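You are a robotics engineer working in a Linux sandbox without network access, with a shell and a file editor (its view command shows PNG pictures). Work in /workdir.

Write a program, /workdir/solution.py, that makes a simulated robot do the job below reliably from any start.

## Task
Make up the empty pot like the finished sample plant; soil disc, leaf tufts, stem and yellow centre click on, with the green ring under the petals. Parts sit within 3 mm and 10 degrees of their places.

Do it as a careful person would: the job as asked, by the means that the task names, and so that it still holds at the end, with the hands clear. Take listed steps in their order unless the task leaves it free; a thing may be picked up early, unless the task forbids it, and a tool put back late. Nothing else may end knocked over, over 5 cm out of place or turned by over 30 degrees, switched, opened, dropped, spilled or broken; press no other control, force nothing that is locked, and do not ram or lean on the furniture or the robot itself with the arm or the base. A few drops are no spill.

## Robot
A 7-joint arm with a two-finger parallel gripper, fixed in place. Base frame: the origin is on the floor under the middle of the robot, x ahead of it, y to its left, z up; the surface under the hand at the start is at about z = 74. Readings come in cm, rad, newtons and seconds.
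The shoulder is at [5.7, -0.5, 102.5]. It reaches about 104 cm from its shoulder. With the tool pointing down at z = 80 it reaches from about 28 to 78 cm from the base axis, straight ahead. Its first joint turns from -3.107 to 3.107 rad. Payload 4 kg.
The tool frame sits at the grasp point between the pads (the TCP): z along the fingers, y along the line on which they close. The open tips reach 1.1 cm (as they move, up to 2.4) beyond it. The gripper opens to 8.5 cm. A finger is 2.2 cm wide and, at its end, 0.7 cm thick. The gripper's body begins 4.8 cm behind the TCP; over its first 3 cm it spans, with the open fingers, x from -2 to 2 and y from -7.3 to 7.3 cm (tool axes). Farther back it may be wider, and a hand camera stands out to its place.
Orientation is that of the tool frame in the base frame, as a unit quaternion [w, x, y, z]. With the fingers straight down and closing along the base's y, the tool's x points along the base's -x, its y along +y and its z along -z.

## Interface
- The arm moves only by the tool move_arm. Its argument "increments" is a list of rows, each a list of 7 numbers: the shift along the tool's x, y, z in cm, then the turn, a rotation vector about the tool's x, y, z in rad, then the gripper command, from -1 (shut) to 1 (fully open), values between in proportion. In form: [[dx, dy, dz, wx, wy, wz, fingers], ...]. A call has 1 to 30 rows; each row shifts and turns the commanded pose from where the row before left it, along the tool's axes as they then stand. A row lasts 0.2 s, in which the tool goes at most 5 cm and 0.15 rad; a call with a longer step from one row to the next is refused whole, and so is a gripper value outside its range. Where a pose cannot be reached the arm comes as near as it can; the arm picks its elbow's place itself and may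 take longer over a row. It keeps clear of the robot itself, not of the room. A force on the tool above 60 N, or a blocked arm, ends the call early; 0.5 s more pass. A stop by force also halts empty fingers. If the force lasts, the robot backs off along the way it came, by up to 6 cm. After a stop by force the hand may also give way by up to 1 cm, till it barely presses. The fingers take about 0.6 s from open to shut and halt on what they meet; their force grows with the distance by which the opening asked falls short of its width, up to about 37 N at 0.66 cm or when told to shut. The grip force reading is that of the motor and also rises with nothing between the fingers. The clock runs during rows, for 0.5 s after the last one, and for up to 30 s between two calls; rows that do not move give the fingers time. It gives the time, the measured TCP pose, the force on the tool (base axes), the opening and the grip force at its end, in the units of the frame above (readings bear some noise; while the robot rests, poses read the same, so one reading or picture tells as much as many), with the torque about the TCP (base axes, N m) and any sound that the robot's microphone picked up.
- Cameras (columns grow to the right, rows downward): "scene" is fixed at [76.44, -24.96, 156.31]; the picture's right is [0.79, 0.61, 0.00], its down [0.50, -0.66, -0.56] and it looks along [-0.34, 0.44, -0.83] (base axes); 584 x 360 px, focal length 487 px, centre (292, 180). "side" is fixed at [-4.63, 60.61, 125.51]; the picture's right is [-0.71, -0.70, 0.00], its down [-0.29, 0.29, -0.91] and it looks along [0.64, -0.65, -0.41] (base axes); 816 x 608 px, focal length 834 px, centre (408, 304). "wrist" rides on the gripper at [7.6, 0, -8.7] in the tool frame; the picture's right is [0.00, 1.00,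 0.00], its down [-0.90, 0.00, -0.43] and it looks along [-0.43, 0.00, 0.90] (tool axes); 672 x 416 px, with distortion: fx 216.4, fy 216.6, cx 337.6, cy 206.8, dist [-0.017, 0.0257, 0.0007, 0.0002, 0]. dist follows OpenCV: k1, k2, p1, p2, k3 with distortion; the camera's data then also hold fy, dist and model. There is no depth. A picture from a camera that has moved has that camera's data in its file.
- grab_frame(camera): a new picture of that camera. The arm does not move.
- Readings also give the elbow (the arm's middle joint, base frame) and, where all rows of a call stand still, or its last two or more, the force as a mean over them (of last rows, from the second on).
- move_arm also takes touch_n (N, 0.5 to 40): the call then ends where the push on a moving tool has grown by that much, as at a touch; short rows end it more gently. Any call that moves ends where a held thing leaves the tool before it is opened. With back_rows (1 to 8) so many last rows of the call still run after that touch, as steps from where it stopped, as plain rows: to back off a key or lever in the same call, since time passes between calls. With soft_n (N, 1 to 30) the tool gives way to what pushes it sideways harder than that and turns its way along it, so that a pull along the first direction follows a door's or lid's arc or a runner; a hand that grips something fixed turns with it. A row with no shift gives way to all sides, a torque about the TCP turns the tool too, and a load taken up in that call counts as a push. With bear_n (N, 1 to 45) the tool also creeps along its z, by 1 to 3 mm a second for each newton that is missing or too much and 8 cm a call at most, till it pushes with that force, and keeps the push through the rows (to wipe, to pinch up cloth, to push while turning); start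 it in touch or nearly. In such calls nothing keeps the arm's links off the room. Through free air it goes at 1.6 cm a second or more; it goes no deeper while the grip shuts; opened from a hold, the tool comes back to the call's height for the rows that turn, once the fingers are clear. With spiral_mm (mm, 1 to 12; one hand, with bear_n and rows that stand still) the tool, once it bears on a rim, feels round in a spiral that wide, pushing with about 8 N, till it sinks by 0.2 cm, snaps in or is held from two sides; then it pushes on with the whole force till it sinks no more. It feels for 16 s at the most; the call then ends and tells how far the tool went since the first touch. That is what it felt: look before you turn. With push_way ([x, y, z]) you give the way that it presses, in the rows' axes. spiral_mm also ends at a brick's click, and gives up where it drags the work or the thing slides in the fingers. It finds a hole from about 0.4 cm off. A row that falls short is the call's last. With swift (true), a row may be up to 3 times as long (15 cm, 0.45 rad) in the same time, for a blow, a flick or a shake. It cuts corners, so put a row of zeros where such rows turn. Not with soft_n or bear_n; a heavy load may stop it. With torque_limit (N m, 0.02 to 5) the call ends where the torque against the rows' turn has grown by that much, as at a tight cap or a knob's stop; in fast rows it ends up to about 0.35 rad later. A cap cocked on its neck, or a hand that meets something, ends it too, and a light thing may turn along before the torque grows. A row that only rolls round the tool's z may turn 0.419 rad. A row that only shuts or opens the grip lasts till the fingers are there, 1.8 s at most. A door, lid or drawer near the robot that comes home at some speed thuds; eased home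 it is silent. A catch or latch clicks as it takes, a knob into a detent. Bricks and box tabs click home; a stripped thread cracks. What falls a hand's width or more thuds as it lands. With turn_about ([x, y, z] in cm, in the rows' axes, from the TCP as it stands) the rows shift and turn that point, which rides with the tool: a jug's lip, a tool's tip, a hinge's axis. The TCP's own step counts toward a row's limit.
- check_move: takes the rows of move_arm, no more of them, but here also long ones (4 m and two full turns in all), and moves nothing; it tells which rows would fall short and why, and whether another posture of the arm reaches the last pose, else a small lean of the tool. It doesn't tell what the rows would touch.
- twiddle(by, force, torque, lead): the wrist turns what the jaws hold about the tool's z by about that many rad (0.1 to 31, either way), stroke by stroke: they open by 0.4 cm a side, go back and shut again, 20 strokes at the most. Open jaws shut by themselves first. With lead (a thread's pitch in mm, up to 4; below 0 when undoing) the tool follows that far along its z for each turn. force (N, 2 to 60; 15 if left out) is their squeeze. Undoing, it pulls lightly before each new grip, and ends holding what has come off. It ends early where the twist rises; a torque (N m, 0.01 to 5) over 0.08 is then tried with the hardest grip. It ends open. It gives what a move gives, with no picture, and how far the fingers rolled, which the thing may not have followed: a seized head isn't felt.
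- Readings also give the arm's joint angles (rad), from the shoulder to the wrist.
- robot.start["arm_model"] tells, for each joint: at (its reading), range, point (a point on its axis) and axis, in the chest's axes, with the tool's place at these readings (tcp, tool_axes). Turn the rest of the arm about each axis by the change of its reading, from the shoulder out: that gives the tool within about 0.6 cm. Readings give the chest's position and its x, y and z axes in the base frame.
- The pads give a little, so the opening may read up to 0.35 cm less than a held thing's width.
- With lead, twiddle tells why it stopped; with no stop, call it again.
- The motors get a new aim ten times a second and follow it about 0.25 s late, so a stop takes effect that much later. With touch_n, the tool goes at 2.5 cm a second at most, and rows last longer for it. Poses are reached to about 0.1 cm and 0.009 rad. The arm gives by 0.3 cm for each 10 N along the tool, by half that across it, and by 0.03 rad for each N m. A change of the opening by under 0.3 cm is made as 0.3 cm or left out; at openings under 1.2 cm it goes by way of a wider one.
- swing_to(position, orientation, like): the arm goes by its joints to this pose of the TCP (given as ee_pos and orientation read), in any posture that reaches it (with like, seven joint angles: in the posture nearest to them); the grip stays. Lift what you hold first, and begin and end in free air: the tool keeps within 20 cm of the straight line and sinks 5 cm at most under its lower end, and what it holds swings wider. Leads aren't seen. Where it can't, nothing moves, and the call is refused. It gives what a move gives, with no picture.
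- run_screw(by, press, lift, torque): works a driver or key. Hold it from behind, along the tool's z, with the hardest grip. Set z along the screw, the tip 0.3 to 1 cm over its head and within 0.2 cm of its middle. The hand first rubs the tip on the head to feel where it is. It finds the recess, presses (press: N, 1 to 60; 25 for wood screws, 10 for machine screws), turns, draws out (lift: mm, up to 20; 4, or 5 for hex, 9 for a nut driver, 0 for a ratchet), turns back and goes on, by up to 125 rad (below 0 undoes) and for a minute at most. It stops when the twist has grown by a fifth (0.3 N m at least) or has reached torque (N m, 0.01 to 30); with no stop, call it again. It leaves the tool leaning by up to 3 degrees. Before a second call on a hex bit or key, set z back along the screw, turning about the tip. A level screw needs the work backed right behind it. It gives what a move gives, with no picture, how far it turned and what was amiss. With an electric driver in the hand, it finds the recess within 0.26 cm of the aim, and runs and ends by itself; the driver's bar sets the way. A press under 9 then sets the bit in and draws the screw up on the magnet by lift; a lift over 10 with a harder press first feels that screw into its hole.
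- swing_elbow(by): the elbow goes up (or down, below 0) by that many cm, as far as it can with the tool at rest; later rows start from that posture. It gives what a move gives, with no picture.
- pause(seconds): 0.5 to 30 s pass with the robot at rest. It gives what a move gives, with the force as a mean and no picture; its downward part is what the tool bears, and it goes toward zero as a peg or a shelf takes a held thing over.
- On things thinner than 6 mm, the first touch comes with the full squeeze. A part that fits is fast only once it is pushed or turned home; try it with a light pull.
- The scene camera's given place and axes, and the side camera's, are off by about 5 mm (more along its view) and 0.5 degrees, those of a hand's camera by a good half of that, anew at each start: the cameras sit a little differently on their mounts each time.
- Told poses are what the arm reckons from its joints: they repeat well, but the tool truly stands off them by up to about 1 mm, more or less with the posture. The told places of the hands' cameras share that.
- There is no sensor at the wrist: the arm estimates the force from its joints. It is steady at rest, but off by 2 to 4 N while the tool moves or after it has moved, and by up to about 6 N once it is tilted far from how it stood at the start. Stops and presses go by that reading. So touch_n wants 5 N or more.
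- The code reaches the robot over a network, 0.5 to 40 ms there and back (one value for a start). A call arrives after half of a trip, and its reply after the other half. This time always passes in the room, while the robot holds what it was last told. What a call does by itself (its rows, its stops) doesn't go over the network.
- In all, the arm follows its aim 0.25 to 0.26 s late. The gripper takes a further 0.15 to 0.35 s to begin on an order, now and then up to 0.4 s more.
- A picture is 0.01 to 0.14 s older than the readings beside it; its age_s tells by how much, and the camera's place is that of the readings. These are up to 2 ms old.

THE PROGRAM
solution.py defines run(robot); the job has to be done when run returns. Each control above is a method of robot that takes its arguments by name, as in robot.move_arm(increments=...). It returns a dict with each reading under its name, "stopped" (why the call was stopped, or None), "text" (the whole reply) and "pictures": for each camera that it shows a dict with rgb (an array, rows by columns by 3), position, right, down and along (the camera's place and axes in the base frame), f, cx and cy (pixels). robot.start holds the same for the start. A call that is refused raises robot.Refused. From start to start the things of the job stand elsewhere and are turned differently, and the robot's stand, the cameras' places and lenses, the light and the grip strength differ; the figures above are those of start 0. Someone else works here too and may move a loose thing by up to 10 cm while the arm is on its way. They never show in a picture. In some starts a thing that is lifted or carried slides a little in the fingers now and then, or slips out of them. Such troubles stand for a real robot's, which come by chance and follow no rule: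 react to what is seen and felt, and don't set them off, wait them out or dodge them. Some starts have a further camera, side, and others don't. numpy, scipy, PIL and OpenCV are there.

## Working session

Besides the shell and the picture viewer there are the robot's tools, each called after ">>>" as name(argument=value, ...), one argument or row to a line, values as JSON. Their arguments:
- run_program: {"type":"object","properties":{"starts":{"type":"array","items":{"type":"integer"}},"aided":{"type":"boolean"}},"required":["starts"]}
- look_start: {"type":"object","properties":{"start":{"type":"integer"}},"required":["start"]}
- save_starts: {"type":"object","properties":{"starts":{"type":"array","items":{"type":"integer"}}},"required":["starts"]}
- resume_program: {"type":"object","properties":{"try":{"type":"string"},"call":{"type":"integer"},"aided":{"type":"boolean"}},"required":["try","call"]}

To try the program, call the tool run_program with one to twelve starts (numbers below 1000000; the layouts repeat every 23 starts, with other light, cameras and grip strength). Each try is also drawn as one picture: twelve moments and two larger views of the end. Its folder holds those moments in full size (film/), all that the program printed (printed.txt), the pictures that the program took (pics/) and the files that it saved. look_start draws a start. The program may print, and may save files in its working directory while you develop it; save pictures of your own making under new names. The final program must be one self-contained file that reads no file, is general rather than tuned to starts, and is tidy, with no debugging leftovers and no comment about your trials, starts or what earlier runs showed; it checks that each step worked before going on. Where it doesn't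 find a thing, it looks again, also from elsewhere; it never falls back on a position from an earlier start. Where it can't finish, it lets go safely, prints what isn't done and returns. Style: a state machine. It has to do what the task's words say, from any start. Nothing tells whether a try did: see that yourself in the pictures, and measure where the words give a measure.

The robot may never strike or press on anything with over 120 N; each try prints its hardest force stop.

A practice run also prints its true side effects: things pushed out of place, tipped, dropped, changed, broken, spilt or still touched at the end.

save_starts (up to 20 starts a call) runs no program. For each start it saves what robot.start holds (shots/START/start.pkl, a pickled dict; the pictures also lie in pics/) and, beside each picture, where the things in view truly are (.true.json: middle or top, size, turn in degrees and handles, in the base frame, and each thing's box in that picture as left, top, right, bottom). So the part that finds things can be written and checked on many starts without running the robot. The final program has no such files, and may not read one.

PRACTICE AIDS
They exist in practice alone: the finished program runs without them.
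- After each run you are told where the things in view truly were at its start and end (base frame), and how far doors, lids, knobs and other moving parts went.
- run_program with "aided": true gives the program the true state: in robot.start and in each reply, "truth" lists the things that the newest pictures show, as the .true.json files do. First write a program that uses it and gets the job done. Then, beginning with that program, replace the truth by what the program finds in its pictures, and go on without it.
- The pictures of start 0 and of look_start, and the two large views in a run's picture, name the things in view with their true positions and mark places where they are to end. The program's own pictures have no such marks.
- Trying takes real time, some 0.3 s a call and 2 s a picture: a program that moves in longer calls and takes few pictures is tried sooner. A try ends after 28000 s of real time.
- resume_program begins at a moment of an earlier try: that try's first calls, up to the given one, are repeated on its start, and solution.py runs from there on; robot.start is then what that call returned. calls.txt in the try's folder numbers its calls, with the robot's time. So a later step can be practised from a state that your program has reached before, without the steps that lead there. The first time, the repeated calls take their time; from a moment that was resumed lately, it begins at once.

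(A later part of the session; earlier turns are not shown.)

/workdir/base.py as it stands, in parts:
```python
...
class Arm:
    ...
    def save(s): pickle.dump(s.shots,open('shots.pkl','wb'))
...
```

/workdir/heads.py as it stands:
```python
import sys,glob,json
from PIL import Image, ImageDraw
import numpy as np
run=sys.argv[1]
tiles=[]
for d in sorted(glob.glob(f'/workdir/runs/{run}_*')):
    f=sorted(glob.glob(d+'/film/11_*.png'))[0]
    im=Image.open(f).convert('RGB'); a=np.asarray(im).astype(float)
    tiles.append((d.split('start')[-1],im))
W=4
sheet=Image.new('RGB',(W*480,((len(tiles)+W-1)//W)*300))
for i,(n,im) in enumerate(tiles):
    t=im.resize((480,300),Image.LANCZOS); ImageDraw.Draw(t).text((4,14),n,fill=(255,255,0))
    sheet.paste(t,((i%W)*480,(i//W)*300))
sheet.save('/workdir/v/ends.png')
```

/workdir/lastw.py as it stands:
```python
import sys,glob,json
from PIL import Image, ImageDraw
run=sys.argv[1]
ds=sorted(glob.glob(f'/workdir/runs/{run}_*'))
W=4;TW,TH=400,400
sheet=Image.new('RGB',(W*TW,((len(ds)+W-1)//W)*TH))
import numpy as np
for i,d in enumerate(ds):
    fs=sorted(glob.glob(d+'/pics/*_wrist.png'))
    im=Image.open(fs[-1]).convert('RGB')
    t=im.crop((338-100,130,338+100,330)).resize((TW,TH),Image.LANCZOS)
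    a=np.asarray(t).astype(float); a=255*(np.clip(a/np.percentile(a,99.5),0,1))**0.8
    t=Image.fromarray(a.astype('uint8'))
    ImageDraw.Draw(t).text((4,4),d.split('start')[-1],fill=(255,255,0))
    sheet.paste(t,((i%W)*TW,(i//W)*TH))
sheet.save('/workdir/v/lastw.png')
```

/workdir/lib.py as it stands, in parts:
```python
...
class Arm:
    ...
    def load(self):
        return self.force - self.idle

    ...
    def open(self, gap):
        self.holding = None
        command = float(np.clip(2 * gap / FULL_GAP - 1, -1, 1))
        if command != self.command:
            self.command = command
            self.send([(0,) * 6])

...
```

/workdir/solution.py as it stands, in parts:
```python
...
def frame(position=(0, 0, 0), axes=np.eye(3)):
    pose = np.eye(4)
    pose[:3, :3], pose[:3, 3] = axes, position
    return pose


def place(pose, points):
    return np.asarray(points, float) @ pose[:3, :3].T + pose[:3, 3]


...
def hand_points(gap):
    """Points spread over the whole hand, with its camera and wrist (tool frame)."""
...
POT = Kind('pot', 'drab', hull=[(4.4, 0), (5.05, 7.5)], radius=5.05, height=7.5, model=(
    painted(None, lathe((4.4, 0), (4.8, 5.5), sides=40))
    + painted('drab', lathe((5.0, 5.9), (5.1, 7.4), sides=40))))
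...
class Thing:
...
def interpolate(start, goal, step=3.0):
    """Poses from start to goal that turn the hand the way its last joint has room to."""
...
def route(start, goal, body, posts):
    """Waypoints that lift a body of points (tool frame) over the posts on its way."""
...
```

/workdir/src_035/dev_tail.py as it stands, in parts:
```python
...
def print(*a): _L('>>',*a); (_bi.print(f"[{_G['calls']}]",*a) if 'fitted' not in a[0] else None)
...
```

View /workdir/v/a.png

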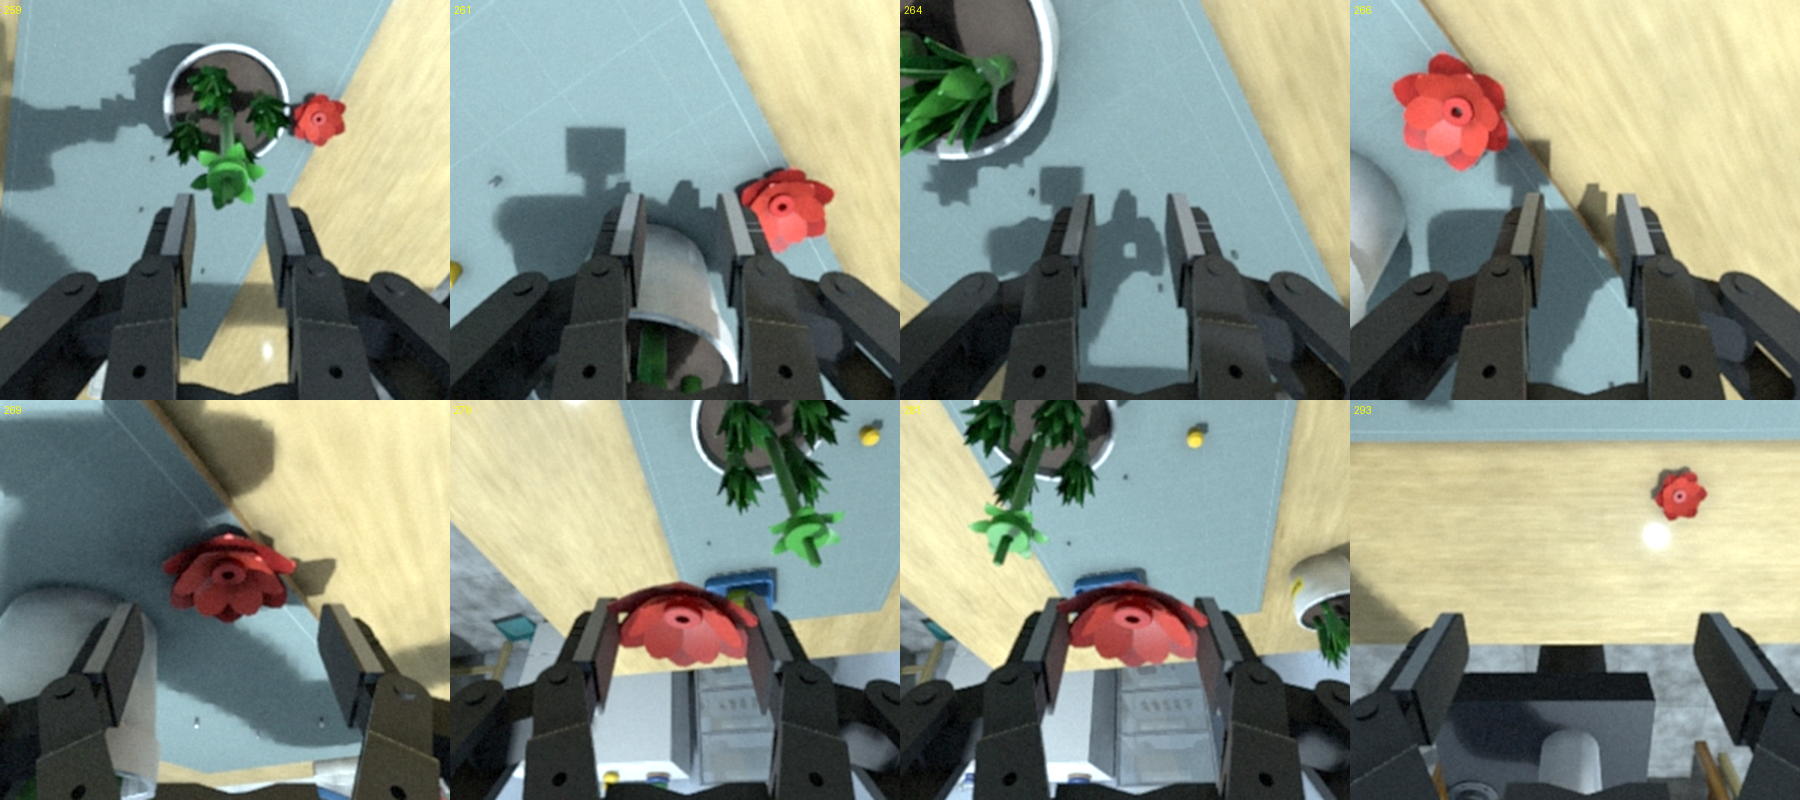

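>>> run_program(
  starts=[1012,1013,1014,1015,1016,1017,1018,1019,1020,1021,1022],
)

```text
start 1012: the program ran to its end; ended at 461 s after 322 calls; force stops 0; side effects: none; picture: runs/036_start1012/film.png
truly, at the start (base frame, cm): empty flower pot middle [59.4, 4.0, 78.6], turned -90.0 degrees; sepal ring middle [46.4, 7.3, 74.9], turned 94.0 degrees; petal ring middle [46.0, -2.3, 74.8], turned 163.0 degrees; soil disc middle [43.2, 16.5, 75.7], turned -165.0 degrees; leaf tuft middle [73.0, 24.6, 78.7], turned 49.0 degrees; leaf tuft middle [69.6, 14.1, 78.7], turned -178.0 degrees; leaf tuft middle [62.6, 31.1, 78.7], turned -103.0 degrees; leaf tuft middle [58.0, 23.2, 78.7], turned -137.0 degrees; flower stem middle [62.9, -6.5, 81.2], turned -90.0 degrees; flower centre middle [59.6, -3.9, 75.8], turned 41.0 degrees
truly, at the end (base frame, cm): empty flower pot middle [59.4, 4.0, 78.6], turned -90.0 degrees; sepal ring middle [59.4, 4.1, 93.8], turned -91.0 degrees; petal ring middle [59.4, 4.1, 95.1], turned -179.0 degrees; soil disc middle [59.4, 4.0, 82.5], turned -178.0 degrees; leaf tuft middle [57.2, 6.0, 85.4], turned 170.0 degrees; leaf tuft middle [61.4, 6.2, 85.4], turned -145.0 degrees; leaf tuft middle [57.4, 1.9, 85.4], turned 94.0 degrees; leaf tuft middle [61.6, 2.1, 85.4], turned 150.0 degrees; flower stem middle [59.4, 4.0, 89.6], turned -61.0 degrees; flower centre middle [59.4, 4.0, 96.1], turned 72.0 degrees; plant kit board middle [63.9, 4.0, 74.8], turned -90.0 degrees
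soil disc fitted
leaf tuft fitted
leaf tuft fitted
leaf tuft fitted
leaf tuft fitted
stem fitted
green ring fitted
petal ring fitted
yellow centre fitted
the plant is made up

start 1013: the program ran to its end; ended at 748 s after 479 calls; force stops 0; side effects: none; picture: runs/036_start1013/film.png
truly, at the start (base frame, cm): empty flower pot middle [64.4, 9.0, 78.6], turned -90.0 degrees; sepal ring middle [51.8, -11.2, 74.5], turned -180.0 degrees; petal ring middle [58.1, -2.7, 75.7], turned 28.0 degrees; soil disc middle [50.2, 23.1, 76.3], turned 155.0 degrees; leaf tuft middle [75.9, 15.0, 78.7], turned 101.0 degrees; leaf tuft middle [75.7, 21.1, 78.7], turned -52.0 degrees; leaf tuft middle [68.1, 38.5, 78.7], turned 27.0 degrees; leaf tuft middle [55.1, 9.0, 78.7], turned -15.0 degrees; flower stem middle [67.9, -1.5, 81.2], turned -90.0 degrees; flower centre middle [68.5, -12.1, 75.8], turned -147.0 degrees; plant kit board middle [68.9, 9.0, 74.8], turned -90.0 degrees
truly, at the end (base frame, cm): empty flower pot middle [64.4, 8.9, 78.6], turned -87.0 degrees; sepal ring middle [64.3, 8.9, 93.8], turned 129.0 degrees; petal ring middle [64.3, 8.9, 95.1], turned -54.0 degrees; soil disc middle [64.4, 8.9, 82.5], turned -168.0 degrees; leaf tuft middle [66.0, 11.3, 85.4], turned 140.0 degrees; leaf tuft middle [62.7, 6.4, 85.4], turned -149.0 degrees; leaf tuft middle [61.9, 10.5, 85.4], turned 143.0 degrees; leaf tuft middle [66.8, 7.3, 85.4], turned -64.0 degrees; flower stem middle [64.4, 8.9, 89.6], turned -43.0 degrees; flower centre middle [64.4, 8.9, 96.1], turned -103.0 degrees
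soil disc fitted
leaf tuft fitted
leaf tuft fitted
lay_flat: the part slipped in the fingers
lay_flat: the part slipped in the fingers
leaf tuft fitted
leaf tuft fitted
stem fitted
green ring fitted
aim: the part slipped in the fingers
petal ring fitted
yellow centre fitted
the plant is made up

start 1014: the program ran to its end; ended at 598 s after 396 calls; force stops 0; side effects: none; picture: runs/036_start1014/film.png
truly, at the start (base frame, cm): empty flower pot middle [9.0, -54.4, 78.6], turned 180.0 degrees; sepal ring middle [-12.5, -43.2, 75.4], turned 24.0 degrees; petal ring middle [5.1, -32.3, 74.8], turned 44.0 degrees; soil disc middle [35.5, -41.2, 76.4], turned 141.0 degrees; leaf tuft middle [22.2, -57.8, 78.7], turned -105.0 degrees; leaf tuft middle [18.2, -68.3, 78.7], turned -98.0 degrees; leaf tuft middle [40.9, -56.9, 78.7], turned 148.0 degrees; leaf tuft middle [17.9, -38.8, 77.8], turned -40.0 degrees; flower stem middle [-1.5, -57.9, 81.2], turned 180.0 degrees; flower centre middle [18.0, -61.1, 75.8], turned -93.0 degrees; tennis ball middle [-22.0, -51.4, 78.6], turned 0.0 degrees; blue odds dish middle [-22.0, -51.4, 76.0], turned 180.0 degrees; plant kit board middle [9.0, -58.9, 74.8], turned 180.0 degrees
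truly, at the end (base frame, cm): empty flower pot middle [9.0, -54.3, 78.6], turned 180.0 degrees; sepal ring middle [9.0, -54.4, 93.8], turned 59.0 degrees; petal ring middle [9.0, -54.4, 95.1], turned -28.0 degrees; soil disc middle [9.0, -54.3, 82.5], turned -178.0 degrees; leaf tuft middle [11.1, -56.3, 85.4], turned -74.0 degrees; leaf tuft middle [7.0, -56.5, 85.4], turned -157.0 degrees; leaf tuft middle [6.9, -52.3, 85.4], turned 71.0 degrees; leaf tuft middle [11.0, -52.2, 85.4], turned 82.0 degrees; flower stem middle [9.0, -54.3, 89.6], turned -149.0 degrees; flower centre middle [9.0, -54.3, 96.1], turned -94.0 degrees; plant kit board middle [9.0, -58.9, 74.8], turned 180.0 degrees
soil disc fitted
leaf tuft fitted
leaf tuft fitted
leaf tuft fitted
aim: the part slipped in the fingers
lay_flat: the part slipped in the fingers
leaf tuft fitted
stem fitted
green ring fitted
petal ring fitted
yellow centre fitted
the plant is made up

start 1015: the program ran to its end; ended at 433 s after 319 calls; force stops 0; side effects: none; picture: runs/036_start1015/film.png
truly, at the start (base frame, cm): empty flower pot middle [55.1, -6.2, 78.6], turned -112.0 degrees; sepal ring middle [58.8, -23.4, 75.4], turned -91.0 degrees; petal ring middle [46.4, -18.5, 74.9], turned 180.0 degrees; soil disc middle [54.1, 7.5, 76.6], turned -78.0 degrees; leaf tuft middle [64.4, 4.0, 78.7], turned -90.0 degrees; leaf tuft middle [68.6, 12.6, 78.7], turned 132.0 degrees; leaf tuft middle [59.9, 21.9, 78.7], turned -4.0 degrees; leaf tuft middle [34.0, 2.0, 77.8], turned -30.0 degrees; flower stem middle [62.9, -16.5, 81.2], turned -90.0 degrees; flower centre middle [65.3, -8.1, 75.8], turned 108.0 degrees; tennis ball middle [56.4, -37.0, 78.6], turned 90.0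 degrees; blue odds dish middle [56.4, -37.0, 76.0], turned -90.0 degrees; plant kit board middle [63.9, -6.0, 74.8], turned -90.0 degrees
truly, at the end (base frame, cm): empty flower pot middle [55.2, -6.2, 78.6], turned -112.0 degrees; sepal ring middle [55.2, -6.2, 93.8], turned -71.0 degrees; petal ring middle [55.2, -6.2, 95.1], turned 113.0 degrees; soil disc middle [55.2, -6.2, 82.5], turned -97.0 degrees; leaf tuft middle [57.5, -4.4, 85.4], turned -53.0 degrees; leaf tuft middle [53.4, -3.8, 85.4], turned -115.0 degrees; leaf tuft middle [52.8, -8.0, 85.4], turned -161.0 degrees; leaf tuft middle [56.9, -8.5, 85.4], turned -83.0 degrees; flower stem middle [55.2, -6.2, 89.6], turned -76.0 degrees; flower centre middle [55.2, -6.2, 96.1], turned 133.0 degrees; plant kit board middle [63.9, -6.0, 74.8], turned -90.0 degrees
soil disc fitted
leaf tuft fitted
leaf tuft fitted
leaf tuft fitted
leaf tuft fitted
stem fitted
green ring fitted
petal ring fitted
yellow centre fitted
the plant is made up

start 1016: the program ran to its end; ended at 468 s after 328 calls; force stops 0; side effects: none; picture: runs/036_start1016/film.png
truly, at the start (base frame, cm): empty flower pot middle [62.9, 1.8, 78.6], turned 102.0 degrees; sepal ring middle [53.1, 4.5, 74.5], turned 81.0 degrees; petal ring middle [47.1, -5.2, 74.8], turned -151.0 degrees; soil disc middle [59.2, 26.8, 76.6], turned -167.0 degrees; leaf tuft middle [77.5, 8.5, 78.7], turned 94.0 degrees; leaf tuft middle [72.4, 2.5, 78.7], turned 152.0 degrees; leaf tuft middle [69.5, 31.3, 78.7], turned -27.0 degrees; leaf tuft middle [50.7, 13.5, 77.8], turned -41.0 degrees; flower stem middle [72.9, -6.5, 81.2], turned -90.0 degrees; flower centre middle [74.3, -3.6, 75.8], turned -90.0 degrees
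truly, at the end (base frame, cm): empty flower pot middle [62.9, 1.8, 78.6], turned 104.0 degrees; sepal ring middle [62.9, 1.8, 93.8], turned -111.0 degrees; petal ring middle [62.9, 1.9, 95.1], turned -119.0 degrees; soil disc middle [62.9, 1.8, 82.5], turned -176.0 degrees; leaf tuft middle [64.8, 4.0, 85.4], turned 159.0 degrees; leaf tuft middle [65.1, -0.1, 85.4], turned 111.0 degrees; leaf tuft middle [60.6, 3.7, 85.4], turned 85.0 degrees; leaf tuft middle [60.9, -0.4, 85.4], turned 173.0 degrees; flower stem middle [62.9, 1.8, 89.6], turned -79.0 degrees; flower centre middle [62.9, 1.8, 96.1], turned -120.0 degrees
soil disc fitted
leaf tuft fitted
leaf tuft fitted
leaf tuft fitted
leaf tuft fitted
stem fitted
green ring fitted
petal ring fitted
yellow centre fitted
the plant is made up

start 1017: the program ran to its end; ended at 469 s after 330 calls; force stops 0; side effects: none; picture: runs/036_start1017/film.png
truly, at the start (base frame, cm): empty flower pot middle [57.1, 14.9, 78.6], turned -7.0 degrees; sepal ring middle [49.3, -5.2, 75.4], turned -31.0 degrees; petal ring middle [46.1, 9.4, 74.9], turned 150.0 degrees; soil disc middle [41.5, 20.3, 75.7], turned -173.0 degrees; leaf tuft middle [70.5, -1.6, 78.7], turned 9.0 degrees; leaf tuft middle [64.3, 28.0, 78.7], turned 33.0 degrees; leaf tuft middle [63.2, 41.6, 78.7], turned 31.0 degrees; leaf tuft middle [54.4, 31.1, 78.7], turned 14.0 degrees; flower stem middle [62.4, 3.8, 81.2], turned -90.0 degrees; flower centre middle [65.5, -5.9, 75.8], turned -114.0 degrees; tennis ball middle [55.9, -16.7, 78.6], turned 90.0 degrees; blue odds dish middle [55.9, -16.7, 76.0], turned -90.0 degrees
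truly, at the end (base frame, cm): empty flower pot middle [57.1, 14.9, 78.6], turned -7.0 degrees; sepal ring middle [57.1, 14.9, 93.8], turned -13.0 degrees; petal ring middle [57.1, 14.9, 95.1], turned 14.0 degrees; soil disc middle [57.1, 14.9, 82.5], turned -166.0 degrees; leaf tuft middle [54.6, 16.4, 85.4], turned 159.0 degrees; leaf tuft middle [58.6, 17.4, 85.4], turned 61.0 degrees; leaf tuft middle [55.6, 12.4, 85.4], turned -120.0 degrees; leaf tuft middle [59.6, 13.4, 85.4], turned -48.0 degrees; flower stem middle [57.1, 14.9, 89.6], turned -82.0 degrees; flower centre middle [57.1, 14.9, 96.1], turned -96.0 degrees; plant kit board middle [63.4, 14.3, 74.8], turned -90.0 degrees; tennis ball middle [55.9, -16.7, 78.6], turned 90.0 degrees
soil disc fitted
leaf tuft fitted
leaf tuft fitted
leaf tuft fitted
leaf tuft fitted
stem fitted
green ring fitted
lay_flat: the part slipped in the fingers
petal ring fitted
yellow centre fitted
the plant is made up

start 1018: the program ran to its end; ended at 681 s after 457 calls; force stops 0; side effects: none; picture: runs/036_start1018/film.png
truly, at the start (base frame, cm): empty flower pot middle [50.1, 1.6, 78.3], turned -118.0 degrees; sepal ring middle [45.7, -8.7, 74.5], turned 9.0 degrees; petal ring middle [45.6, -17.7, 74.8], turned -90.0 degrees; soil disc middle [48.9, 19.5, 76.2], turned 123.0 degrees; leaf tuft middle [78.0, -8.3, 78.7], turned 129.0 degrees; leaf tuft middle [76.8, -1.4, 78.7], turned -70.0 degrees; leaf tuft middle [74.5, 21.8, 78.7], turned -117.0 degrees; leaf tuft middle [62.4, 12.7, 78.7], turned -170.0 degrees; flower stem middle [67.9, -11.5, 81.2], turned -90.0 degrees; flower centre middle [65.6, 0.7, 75.8], turned 125.0 degrees
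truly, at the end (base frame, cm): empty flower pot middle [47.4, 1.5, 77.7], turned -118.0 degrees; sepal ring middle [47.5, 1.4, 92.9], turned 12.0 degrees; petal ring middle [47.5, 1.5, 94.2], turned -120.0 degrees; soil disc middle [47.4, 1.5, 81.6], turned 94.0 degrees; leaf tuft middle [45.5, -0.7, 84.5], turned -9.0 degrees; leaf tuft middle [49.4, 3.7, 84.5], turned 40.0 degrees; leaf tuft middle [45.2, 3.4, 84.5], turned 11.0 degrees; leaf tuft middle [49.6, -0.4, 84.5], turned 55.0 degrees; flower stem middle [47.4, 1.5, 88.7], turned -75.0 degrees; flower centre middle [47.4, 1.5, 95.2], turned 124.0 degrees
missed the soil disc
soil disc fitted
aim: the part slipped in the fingers
leaf tuft fitted
leaf tuft fitted
leaf tuft fitted
aim: the part slipped in the fingers
leaf tuft fitted
stem fitted
green ring fitted
petal ring fitted
yellow centre fitted
the plant is made up

start 1019: the program ran to its end; ended at 493 s after 335 calls; force stops 0; side effects: none; picture: runs/036_start1019/film.png
truly, at the start (base frame, cm): empty flower pot middle [63.9, 3.3, 78.6], turned 6.0 degrees; sepal ring middle [55.7, -18.4, 74.9], turned -91.0 degrees; petal ring middle [58.3, -6.9, 75.7], turned -5.0 degrees; soil disc middle [59.0, 35.2, 76.6], turned -140.0 degrees; leaf tuft middle [77.5, -11.7, 78.7], turned -87.0 degrees; leaf tuft middle [75.1, 1.1, 78.7], turned -61.0 degrees; leaf tuft middle [76.2, 34.3, 78.7], turned -151.0 degrees; leaf tuft middle [69.0, 26.3, 78.7], turned -7.0 degrees; flower stem middle [72.3, -7.1, 81.2], turned -91.0 degrees; flower centre middle [76.9, -3.9, 75.8], turned 92.0 degrees; tennis ball middle [65.4, -27.5, 78.6], turned 89.0 degrees; plant kit board middle [73.5, 3.3, 74.8], turned -91.0 degrees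; blue odds dish middle [65.4, -27.5, 76.0], turned -91.0 degrees
truly, at the end (base frame, cm): empty flower pot middle [63.9, 3.3, 78.6], turned 6.0 degrees; sepal ring middle [63.8, 3.3, 93.8], turned -66.0 degrees; petal ring middle [63.9, 3.3, 95.1], turned 102.0 degrees; soil disc middle [63.9, 3.3, 82.5], turned 180.0 degrees; leaf tuft middle [65.9, 1.2, 85.4], turned -116.0 degrees; leaf tuft middle [66.0, 5.4, 85.4], turned -32.0 degrees; leaf tuft middle [61.8, 1.2, 85.4], turned 21.0 degrees; leaf tuft middle [61.8, 5.4, 85.4], turned 98.0 degrees; flower stem middle [63.9, 3.3, 89.6], turned -88.0 degrees; flower centre middle [63.9, 3.3, 96.1], turned 114.0 degrees
soil disc fitted
leaf tuft fitted
leaf tuft fitted
leaf tuft fitted
leaf tuft fitted
stem fitted
green ring fitted
petal ring fitted
yellow centre fitted
the plant is made up

start 1020: the program ran to its end; ended at 406 s after 290 calls; force stops 0; side effects: none; picture: runs/036_start1020/film.png
truly, at the start (base frame, cm): empty flower pot middle [64.0, 5.1, 78.6], turned -90.0 degrees; sepal ring middle [62.6, -6.8, 75.4], turned -69.0 degrees; petal ring middle [50.3, -13.3, 74.8], turned 65.0 degrees; soil disc middle [51.4, 4.8, 76.5], turned -155.0 degrees; leaf tuft middle [74.0, 10.4, 78.7], turned -82.0 degrees; leaf tuft middle [65.1, 21.6, 78.7], turned 82.0 degrees; leaf tuft middle [67.4, 30.6, 78.7], turned -49.0 degrees; leaf tuft middle [53.9, 28.1, 78.7], turned -49.0 degrees; flower stem middle [67.4, -5.4, 81.2], turned -90.0 degrees; flower centre middle [71.9, -15.9, 75.8], turned -146.0 degrees
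truly, at the end (base frame, cm): empty flower pot middle [64.0, 5.1, 78.6], turned -91.0 degrees; sepal ring middle [64.0, 5.2, 93.8], turned -19.0 degrees; petal ring middle [64.0, 5.2, 95.1], turned 4.0 degrees; soil disc middle [64.0, 5.1, 82.5], turned -174.0 degrees; leaf tuft middle [66.3, 3.3, 85.4], turned -136.0 degrees; leaf tuft middle [65.9, 7.4, 85.4], turned 118.0 degrees; leaf tuft middle [61.7, 7.0, 85.4], turned 63.0 degrees; leaf tuft middle [62.2, 2.9, 85.4], turned 152.0 degrees; flower stem middle [64.0, 5.1, 89.6], turned -60.0 degrees; flower centre middle [64.0, 5.1, 96.1], turned -127.0 degrees
soil disc fitted
leaf tuft fitted
leaf tuft fitted
leaf tuft fitted
leaf tuft fitted
stem fitted
green ring fitted
petal ring fitted
yellow centre fitted
the plant is made up

start 1021: the program ran to its end; ended at 520 s after 365 calls; force stops 0; side effects: none; picture: runs/036_start1021/film.png
truly, at the start (base frame, cm): empty flower pot middle [61.6, 5.4, 78.6], turned -142.0 degrees; sepal ring middle [65.8, -24.4, 75.4], turned 27.0 degrees; petal ring middle [50.9, -16.1, 74.8], turned 32.0 degrees; soil disc middle [59.6, 30.8, 76.6], turned 1.0 degrees; leaf tuft middle [79.7, -5.0, 78.7], turned 38.0 degrees; leaf tuft middle [77.5, 17.2, 78.7], turned 180.0 degrees; leaf tuft middle [71.4, 27.3, 78.7], turned 97.0 degrees; leaf tuft middle [43.8, 16.7, 77.8], turned -14.0 degrees; flower stem middle [72.9, -11.5, 81.2], turned -90.0 degrees; flower centre middle [78.4, 7.8, 75.8], turned 59.0 degrees; white odds dish middle [68.4, 49.0, 75.1], turned -90.0 degrees
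truly, at the end (base frame, cm): empty flower pot middle [60.6, 5.3, 78.6], turned -140.0 degrees; sepal ring middle [60.6, 5.3, 93.8], turned 125.0 degrees; petal ring middle [60.6, 5.3, 95.1], turned 68.0 degrees; soil disc middle [60.6, 5.3, 82.5], turned 6.0 degrees; leaf tuft middle [58.7, 3.0, 85.4], turned -82.0 degrees; leaf tuft middle [62.9, 3.4, 85.4], turned 133.0 degrees; leaf tuft middle [58.3, 7.1, 85.4], turned -154.0 degrees; leaf tuft middle [62.4, 7.5, 85.4], turned 7.0 degrees; flower stem middle [60.6, 5.3, 89.6], turned -75.0 degrees; flower centre middle [60.6, 5.3, 96.1], turned 65.0 degrees
soil disc fitted
leaf tuft fitted
leaf tuft fitted
leaf tuft fitted
leaf tuft fitted
stem fitted
green ring fitted
petal ring fitted
yellow centre fitted
the plant is made up

start 1022: the program ran to its end; ended at 585 s after 399 calls; force stops 0; side effects: none; picture: runs/036_start1022/film.png
truly, at the start (base frame, cm): empty flower pot middle [51.5, -1.2, 78.6], turned 146.0 degrees; sepal ring middle [54.9, -21.7, 75.4], turned -65.0 degrees; petal ring middle [35.2, -10.0, 74.8], turned -25.0 degrees; soil disc middle [54.1, 12.5, 76.6], turned -78.0 degrees; leaf tuft middle [66.9, -20.9, 78.7], turned -77.0 degrees; leaf tuft middle [64.4, 8.0, 78.7], turned 88.0 degrees; leaf tuft middle [63.2, 30.1, 78.7], turned 79.0 degrees; leaf tuft middle [40.1, 18.3, 77.8], turned 161.0 degrees; flower stem middle [62.9, -11.5, 81.2], turned -90.0 degrees; flower centre middle [66.6, -12.9, 75.8], turned -128.0 degrees; tennis ball middle [56.4, -32.0, 78.6], turned 90.0 degrees; blue odds dish middle [56.4, -32.0, 76.0], turned -90.0 degrees; plant kit board middle [63.9, -1.0, 74.8], turned -90.0 degrees
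truly, at the end (base frame, cm): empty flower pot middle [57.8, -3.9, 78.6], turned 151.0 degrees; sepal ring middle [57.9, -4.0, 93.8], turned -85.0 degrees; petal ring middle [57.8, -4.0, 95.1], turned -64.0 degrees; soil disc middle [57.8, -3.9, 82.5], turned -88.0 degrees; leaf tuft middle [59.9, -1.8, 85.4], turned -16.0 degrees; leaf tuft middle [60.0, -6.0, 85.4], turned 30.0 degrees; leaf tuft middle [55.7, -1.9, 85.4], turned -102.0 degrees; leaf tuft middle [55.8, -6.1, 85.4], turned -3.0 degrees; flower stem middle [57.8, -3.9, 89.6], turned -58.0 degrees; flower centre middle [57.8, -3.9, 96.1], turned -117.0 degrees; plant kit board middle [63.9, -1.0, 74.8], turned -90.0 degrees
soil disc fitted
leaf tuft fitted
leaf tuft fitted
leaf tuft fitted
aim: the part slipped in the fingers
leaf tuft fitted
stem fitted
green ring fitted
petal ring fitted
yellow centre fitted
the plant is made up
```

```bash
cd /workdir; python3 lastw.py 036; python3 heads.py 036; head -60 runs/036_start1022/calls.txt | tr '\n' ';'
```

```text
1 1.2 s move_arm;2 9.8 s swing_to;3 9.8 s grab_frame;4 13.1 s move_arm;5 13.2 s grab_frame;6 16.5 s move_arm;7 16.5 s grab_frame;8 20.7 s move_arm;9 20.7 s grab_frame;10 24.9 s move_arm;11 24.9 s grab_frame;12 28.5 s move_arm;13 28.5 s grab_frame;14 32.7 s move_arm;15 32.7 s grab_frame;16 50.5 s move_arm;17 50.5 s grab_frame;18 52.9 s move_arm;19 52.9 s grab_frame;20 55.3 s move_arm;21 55.3 s grab_frame;22 59.7 s move_arm;23 59.7 s grab_frame;24 62.1 s move_arm;25 62.1 s grab_frame;26 64.5 s move_arm;27 64.5 s grab_frame;28 66.7 s move_arm;29 68.8 s move_arm;30 68.9 s grab_frame;31 69.7 s move_arm;32 71.8 s move_arm;33 72.9 s move_arm;34 73.7 s move_arm;35 75.0 s move_arm;36 75.7 s move_arm;37 79.4 s move_arm;38 79.5 s grab_frame;39 81.1 s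 move_arm;40 82.0 s move_arm;41 84.6 s move_arm;42 85.9 s move_arm;43 86.7 s move_arm;44 88.0 s move_arm;45 88.7 s move_arm;46 89.5 s move_arm;47 90.8 s move_arm;48 91.5 s move_arm;49 92.9 s move_arm;50 94.2 s move_arm;51 95.5 s move_arm;52 96.3 s move_arm;53 97.6 s move_arm;54 98.3 s move_arm;55 99.5 s move_arm;56 100.4 s move_arm;57 100.5 s grab_frame;58 103.8 s move_arm;59 103.8 s grab_frame;60 106.6 s move_arm;
```

View /workdir/runs/036_start1022/film.png

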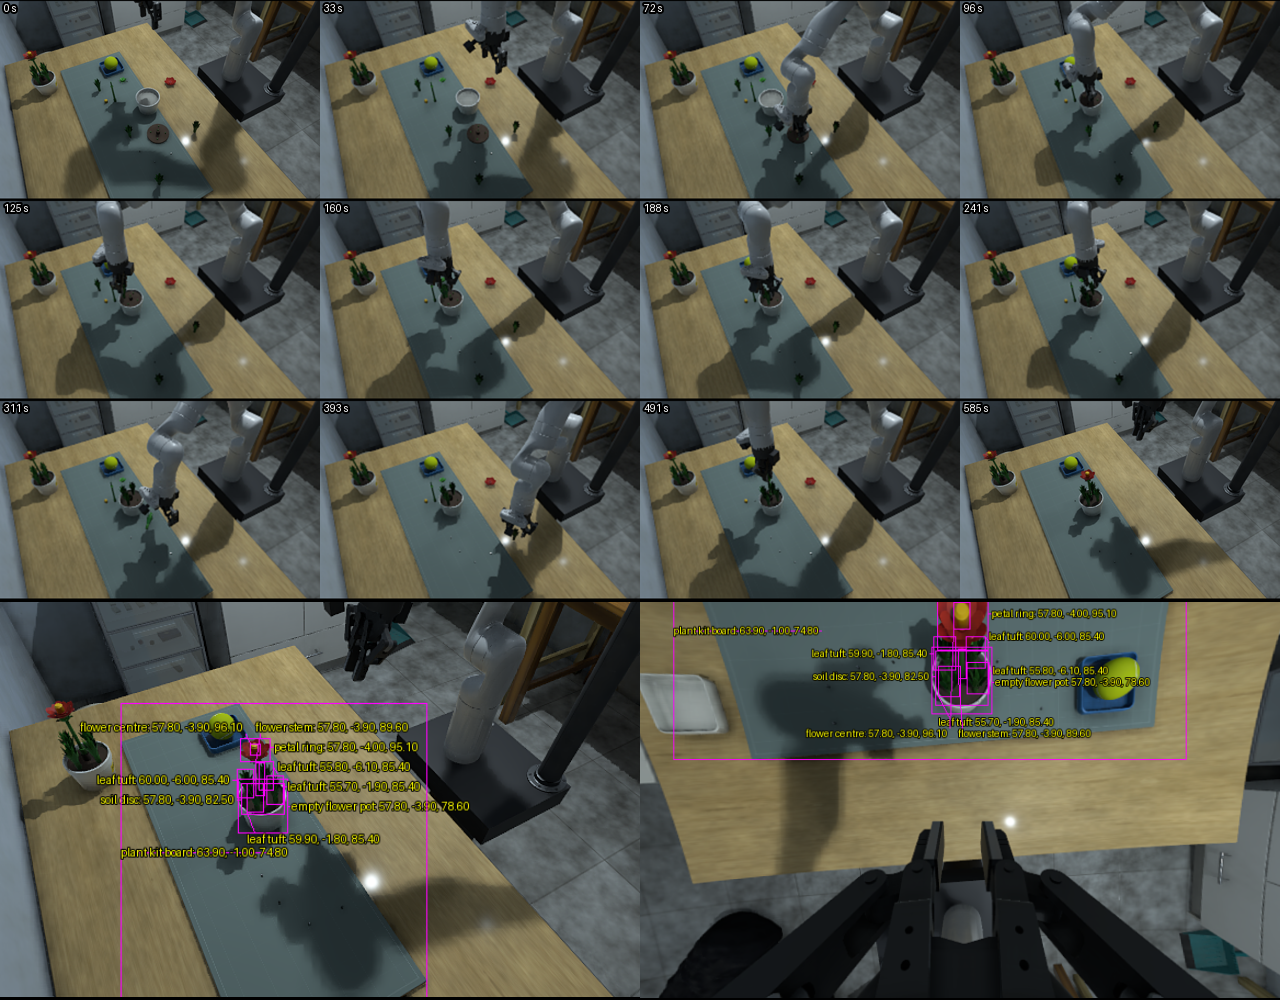

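View /workdir/v/lastw.png

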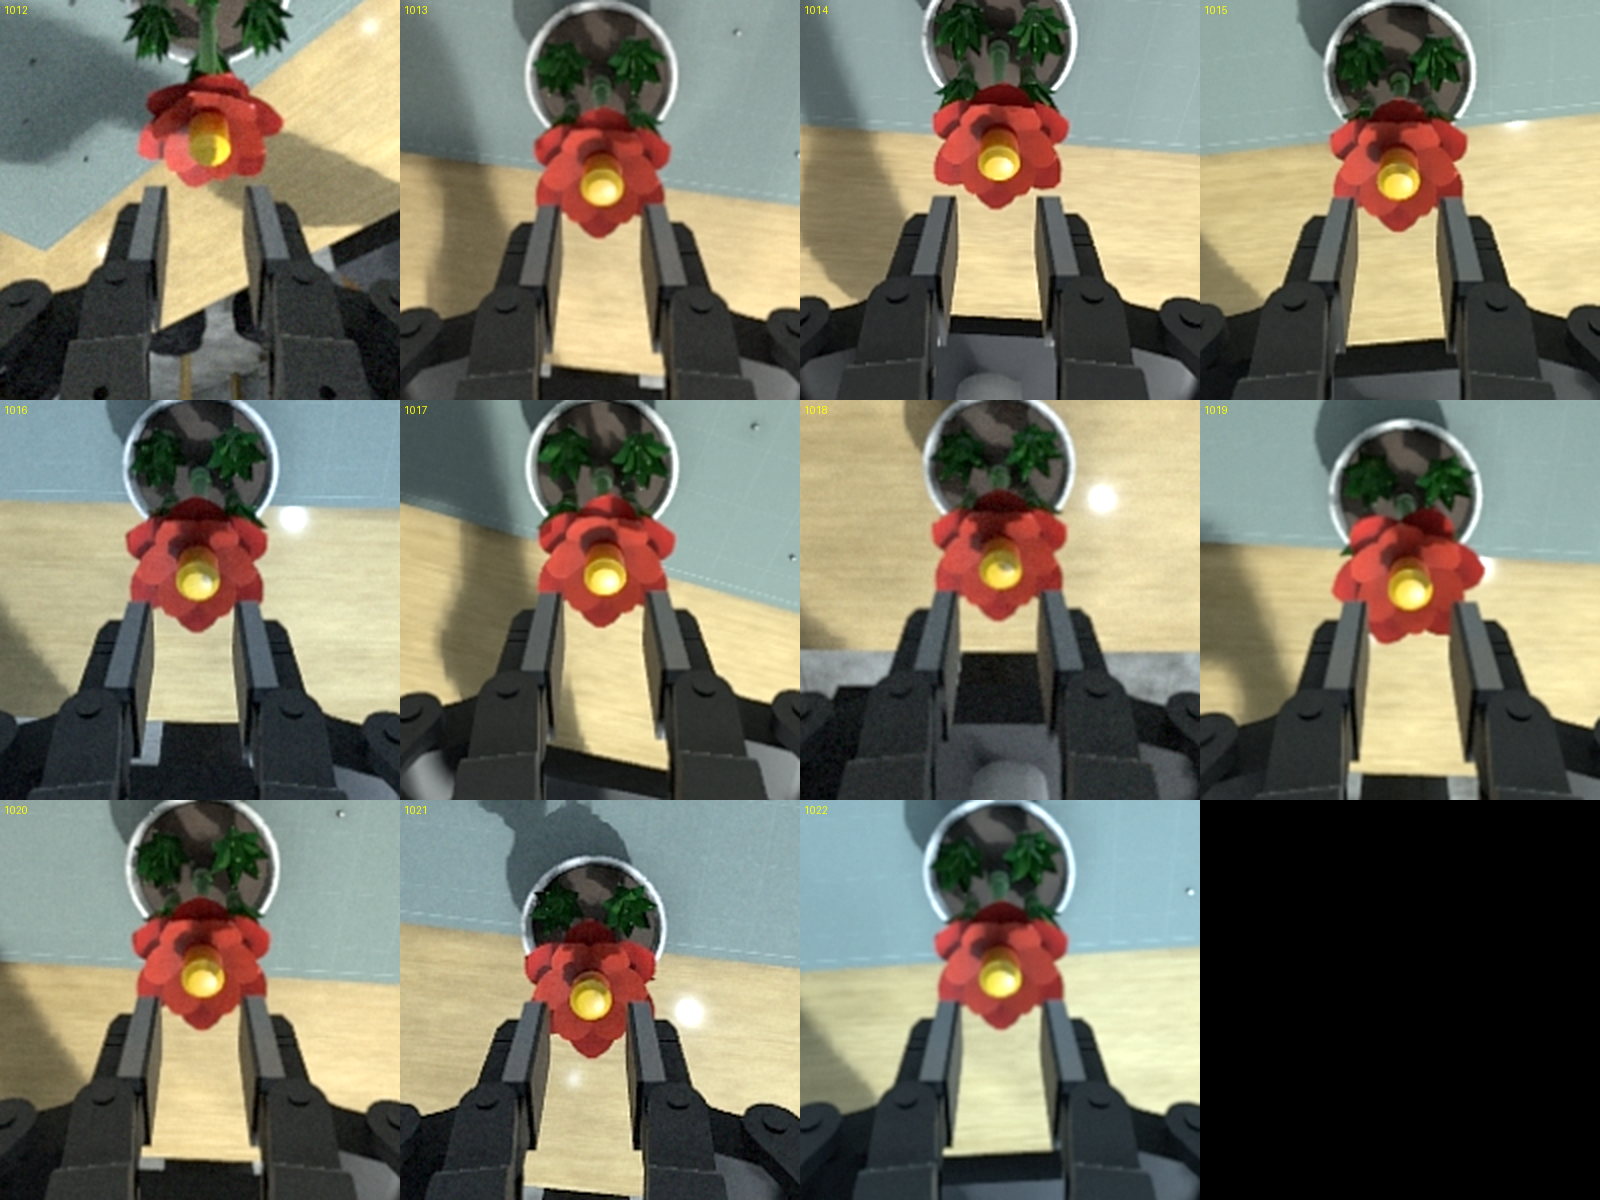

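```bash
cd /workdir && python3 - <<'E'
from PIL import Image, ImageDraw
import json, numpy as np, glob
d='runs/036_start1022/pics/'
fs=sorted(glob.glob(d+'*_wrist.png'))[6:16]
sheet=Image.new('RGB',(5*380,2*236))
for i,f in enumerate(fs):
    im=Image.open(f).convert('RGB'); j=json.load(open(f[:-3]+'json'))
    print(f[-13:-10],j['position'])
    t=im.resize((380,236),Image.LANCZOS); dr=ImageDraw.Draw(t); dr.text((4,4),f[-13:-10],fill=(255,255,0))
    for P,c in (((51.5,-1.2,82.3),(255,0,0)),((57.8,-3.9,82.3),(0,0,255))):
        v=np.array(P)-j['position']; z=v@j['along']
        u=(j['cx']+j['f']*(v@j['right'])/z)*380/672; w=(j['cy']+j['f']*(v@j['down'])/z)*380/672
        dr.ellipse((u-3,w-3,u+3,w+3),fill=c)
    sheet.paste(t,((i%5)*380,(i//5)*236))
sheet.save('v/a.png')
E
```

```text
016 [43.97, 31.0, 111.89]
019 [51.98, 3.97, 110.43]
022 [56.39, 4.84, 98.99]
024 [50.21, -1.11, 98.99]
026 [56.06, -7.12, 98.94]
029 [56.99, 19.6, 92.98]
031 [52.95, 12.16, 92.91]
033 [60.23, 8.14, 94.07]
037 [61.72, 13.69, 89.87]
047 [52.29, -1.25, 101.42]
```

View /workdir/v/a.png

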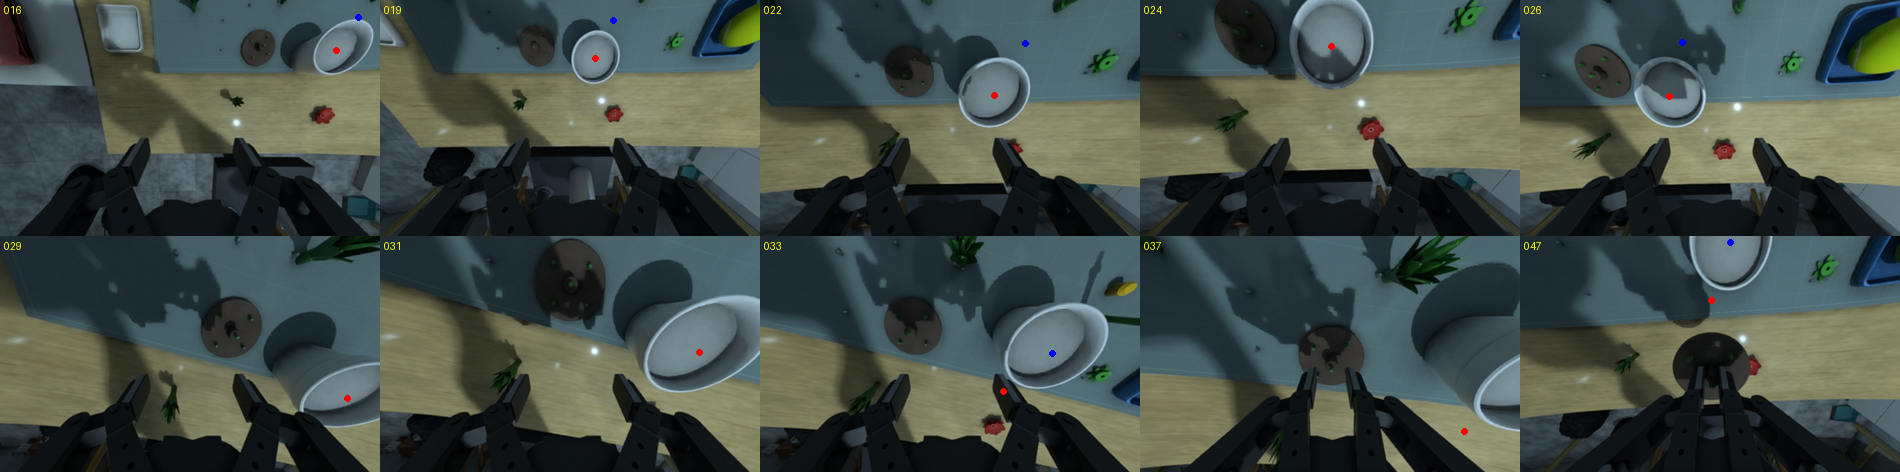

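```bash
cd /workdir && python3 - <<'E'
import json, numpy as np
import solution as S
d='runs/036_start1022/pics/'
Rc=np.array([[0,1,0],[-0.90,0,-0.43],[-0.43,0,0.90]]).T
def tool(n):
    j=json.load(open(d+f'{n:03d}_wrist.json'))
    C=np.array([j['right'],j['down'],j['along']]).T
    R=C@np.linalg.inv(Rc); U,_,V=np.linalg.svd(R); R=U@V
    return S.frame(np.array(j['position'])-R@[7.6,0,-8.7],R)
a,b=tool(31),tool(33)
print(a[:3,3],b[:3,3], 'pot height',S.POT.height,'radius',S.POT.radius)
body=S.hand_points(8.5)
pot=S.Thing(S.POT,S.frame([51.5,-1.2,74.9]))
posts=np.array(pot.posts())
for name,poses in (('straight',S.interpolate(a,b,0.5)),('routed',S.route(a,b,body,posts))):
    print(name)
    for p in poses[::2]:
        pts=S.place(p,body); near=np.hypot(pts[:,0]-51.5,pts[:,1]+1.2)<S.POT.radius+0.3
        print('  ',p[:3,3].round(1),'lowest',pts[:,2].min().round(2),'over pot',pts[near,2].min().round(2) if near.any() else None,'rim',74.9+S.POT.height)
E
ls -d runs/*_start10 runs/*_start33 runs/*_start56 2>/dev/null; grep -n "empty flower pot" -r runs/034_start56/log.txt | head -3
```

```text
[45.65414299 10.05217662 84.20496978] [52.93064087  6.03565997 85.36706318] pot height 7.5 radius 5.05
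straight
   [45.7 10.1 84.2] lowest 83.1 over pot 89.72 rim 82.4
   [46.5  9.6 84.3] lowest 83.23 over pot 86.95 rim 82.4
   [47.4  9.1 84.5] lowest 83.37 over pot 86.69 rim 82.4
   [48.2  8.6 84.6] lowest 83.51 over pot 84.12 rim 82.4
   [49.1  8.2 84.8] lowest 83.64 over pot 83.66 rim 82.4
   [49.9  7.7 84.9] lowest 83.78 over pot 83.8 rim 82.4
   [50.8  7.2 85. ] lowest 83.92 over pot 83.93 rim 82.4
   [51.6  6.7 85.2] lowest 84.05 over pot 84.07 rim 82.4
   [52.5  6.3 85.3] lowest 84.19 over pot 84.21 rim 82.4
routed
   [45.7 10.1 85.3] lowest 84.18 over pot 90.81 rim 82.4
   [47.1  9.2 85.3] lowest 84.18 over pot 87.51 rim 82.4
   [50.   7.6 85.4] lowest 84.26 over pot 84.27 rim 82.4
   [52.9  6.  85.4] lowest 84.26 over pot 84.27 rim 82.4
   [52.9  6.  85.4] lowest 84.26 over pot 84.27 rim 82.4
runs/022_start33
runs/023_start10
runs/024_start10
runs/025_start10
runs/034_start56
```

```bash
cd /workdir && cp solution.py final_035.py && cat > solution.py <<'E'
def run(robot):
    print(robot.start['text'][:1500])
E
```

```text
(no output)
```

>>> resume_program(
  try="035_start1001",
  call=247,
)

```text
start 1001: the program ran to its end; ended at 364 s after 0 calls; force stops 0; side effects: pl petals is still touched; picture: runs/037_start1001/film.png
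truly, at the start (base frame, cm): empty flower pot middle [64.4, -6.0, 78.6], turned -90.0 degrees; sepal ring middle [51.5, -15.9, 74.5], turned 103.0 degrees; petal ring middle [54.4, -6.6, 75.7], turned -62.0 degrees; soil disc middle [55.1, 8.0, 76.6], turned 69.0 degrees; leaf tuft middle [66.4, 12.1, 78.7], turned 116.0 degrees; leaf tuft middle [72.2, 9.8, 78.7], turned -20.0 degrees; leaf tuft middle [66.5, 23.5, 78.7], turned 117.0 degrees; leaf tuft middle [43.2, 18.0, 77.8], turned 48.0 degrees; flower stem middle [67.9, -16.5, 81.2], turned -90.0 degrees; flower centre middle [75.5, -13.1, 75.8], turned 103.0 degrees; tennis ball middle [61.4, -37.0, 78.6], turned 90.0 degrees; plant kit board middle [68.9, -6.0, 74.8], turned -90.0 degrees; blue odds dish middle [61.4, -37.0, 76.0], turned -90.0 degrees
truly, at the end (base frame, cm): empty flower pot middle [64.4, -6.0, 78.6], turned -90.0 degrees; sepal ring middle [64.5, -6.0, 93.8], turned 34.0 degrees; petal ring middle [65.3, -6.7, 98.1], turned 99.0 degrees; soil disc middle [64.4, -6.0, 82.5], turned 84.0 degrees; leaf tuft middle [66.3, -8.3, 85.4], turned 51.0 degrees; leaf tuft middle [66.7, -4.1, 85.4], turned 3.0 degrees; leaf tuft middle [62.6, -3.7, 85.4], turned -128.0 degrees; leaf tuft middle [62.2, -7.8, 85.4], turned -123.0 degrees; flower stem middle [64.4, -6.0, 89.6], turned -72.0 degrees; flower centre middle [75.5, -13.1, 75.8], turned 103.0 degrees; plant kit board middle [68.9, -6.0, 74.8], turned -90.0 degrees; tennis ball middle [61.4, -37.0, 78.6], turned 90.0 degrees; blue odds dish middle [61.4, -37.0, 76.0], turned -90.0 degrees
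clock: 364.3
ee_pos: [65.31, -6.66, 99.68]
orientation: [0.032, 0.933, 0.321, -0.156]
force: [0.8, -0.4, -0.4]
torque: [0.05, 0.3, -0.18]
finger_gap: 5.04
gripper_force: 21.5
joint angles: [-0.012, 1.072, 0.108, 0.29, 0.098, 2.046, 0.773]
elbow: [43.0, -1.0, 122.5]
joints allow a turn about the tool's z of: [0.0, 0.0]
chest position: [-0.0, -0.01, 102.48]
chest axes: [[1.0, 0.0, 0.0], [0.0, 1.0, 0.0], [0.0, 0.0, 1.0]]
```

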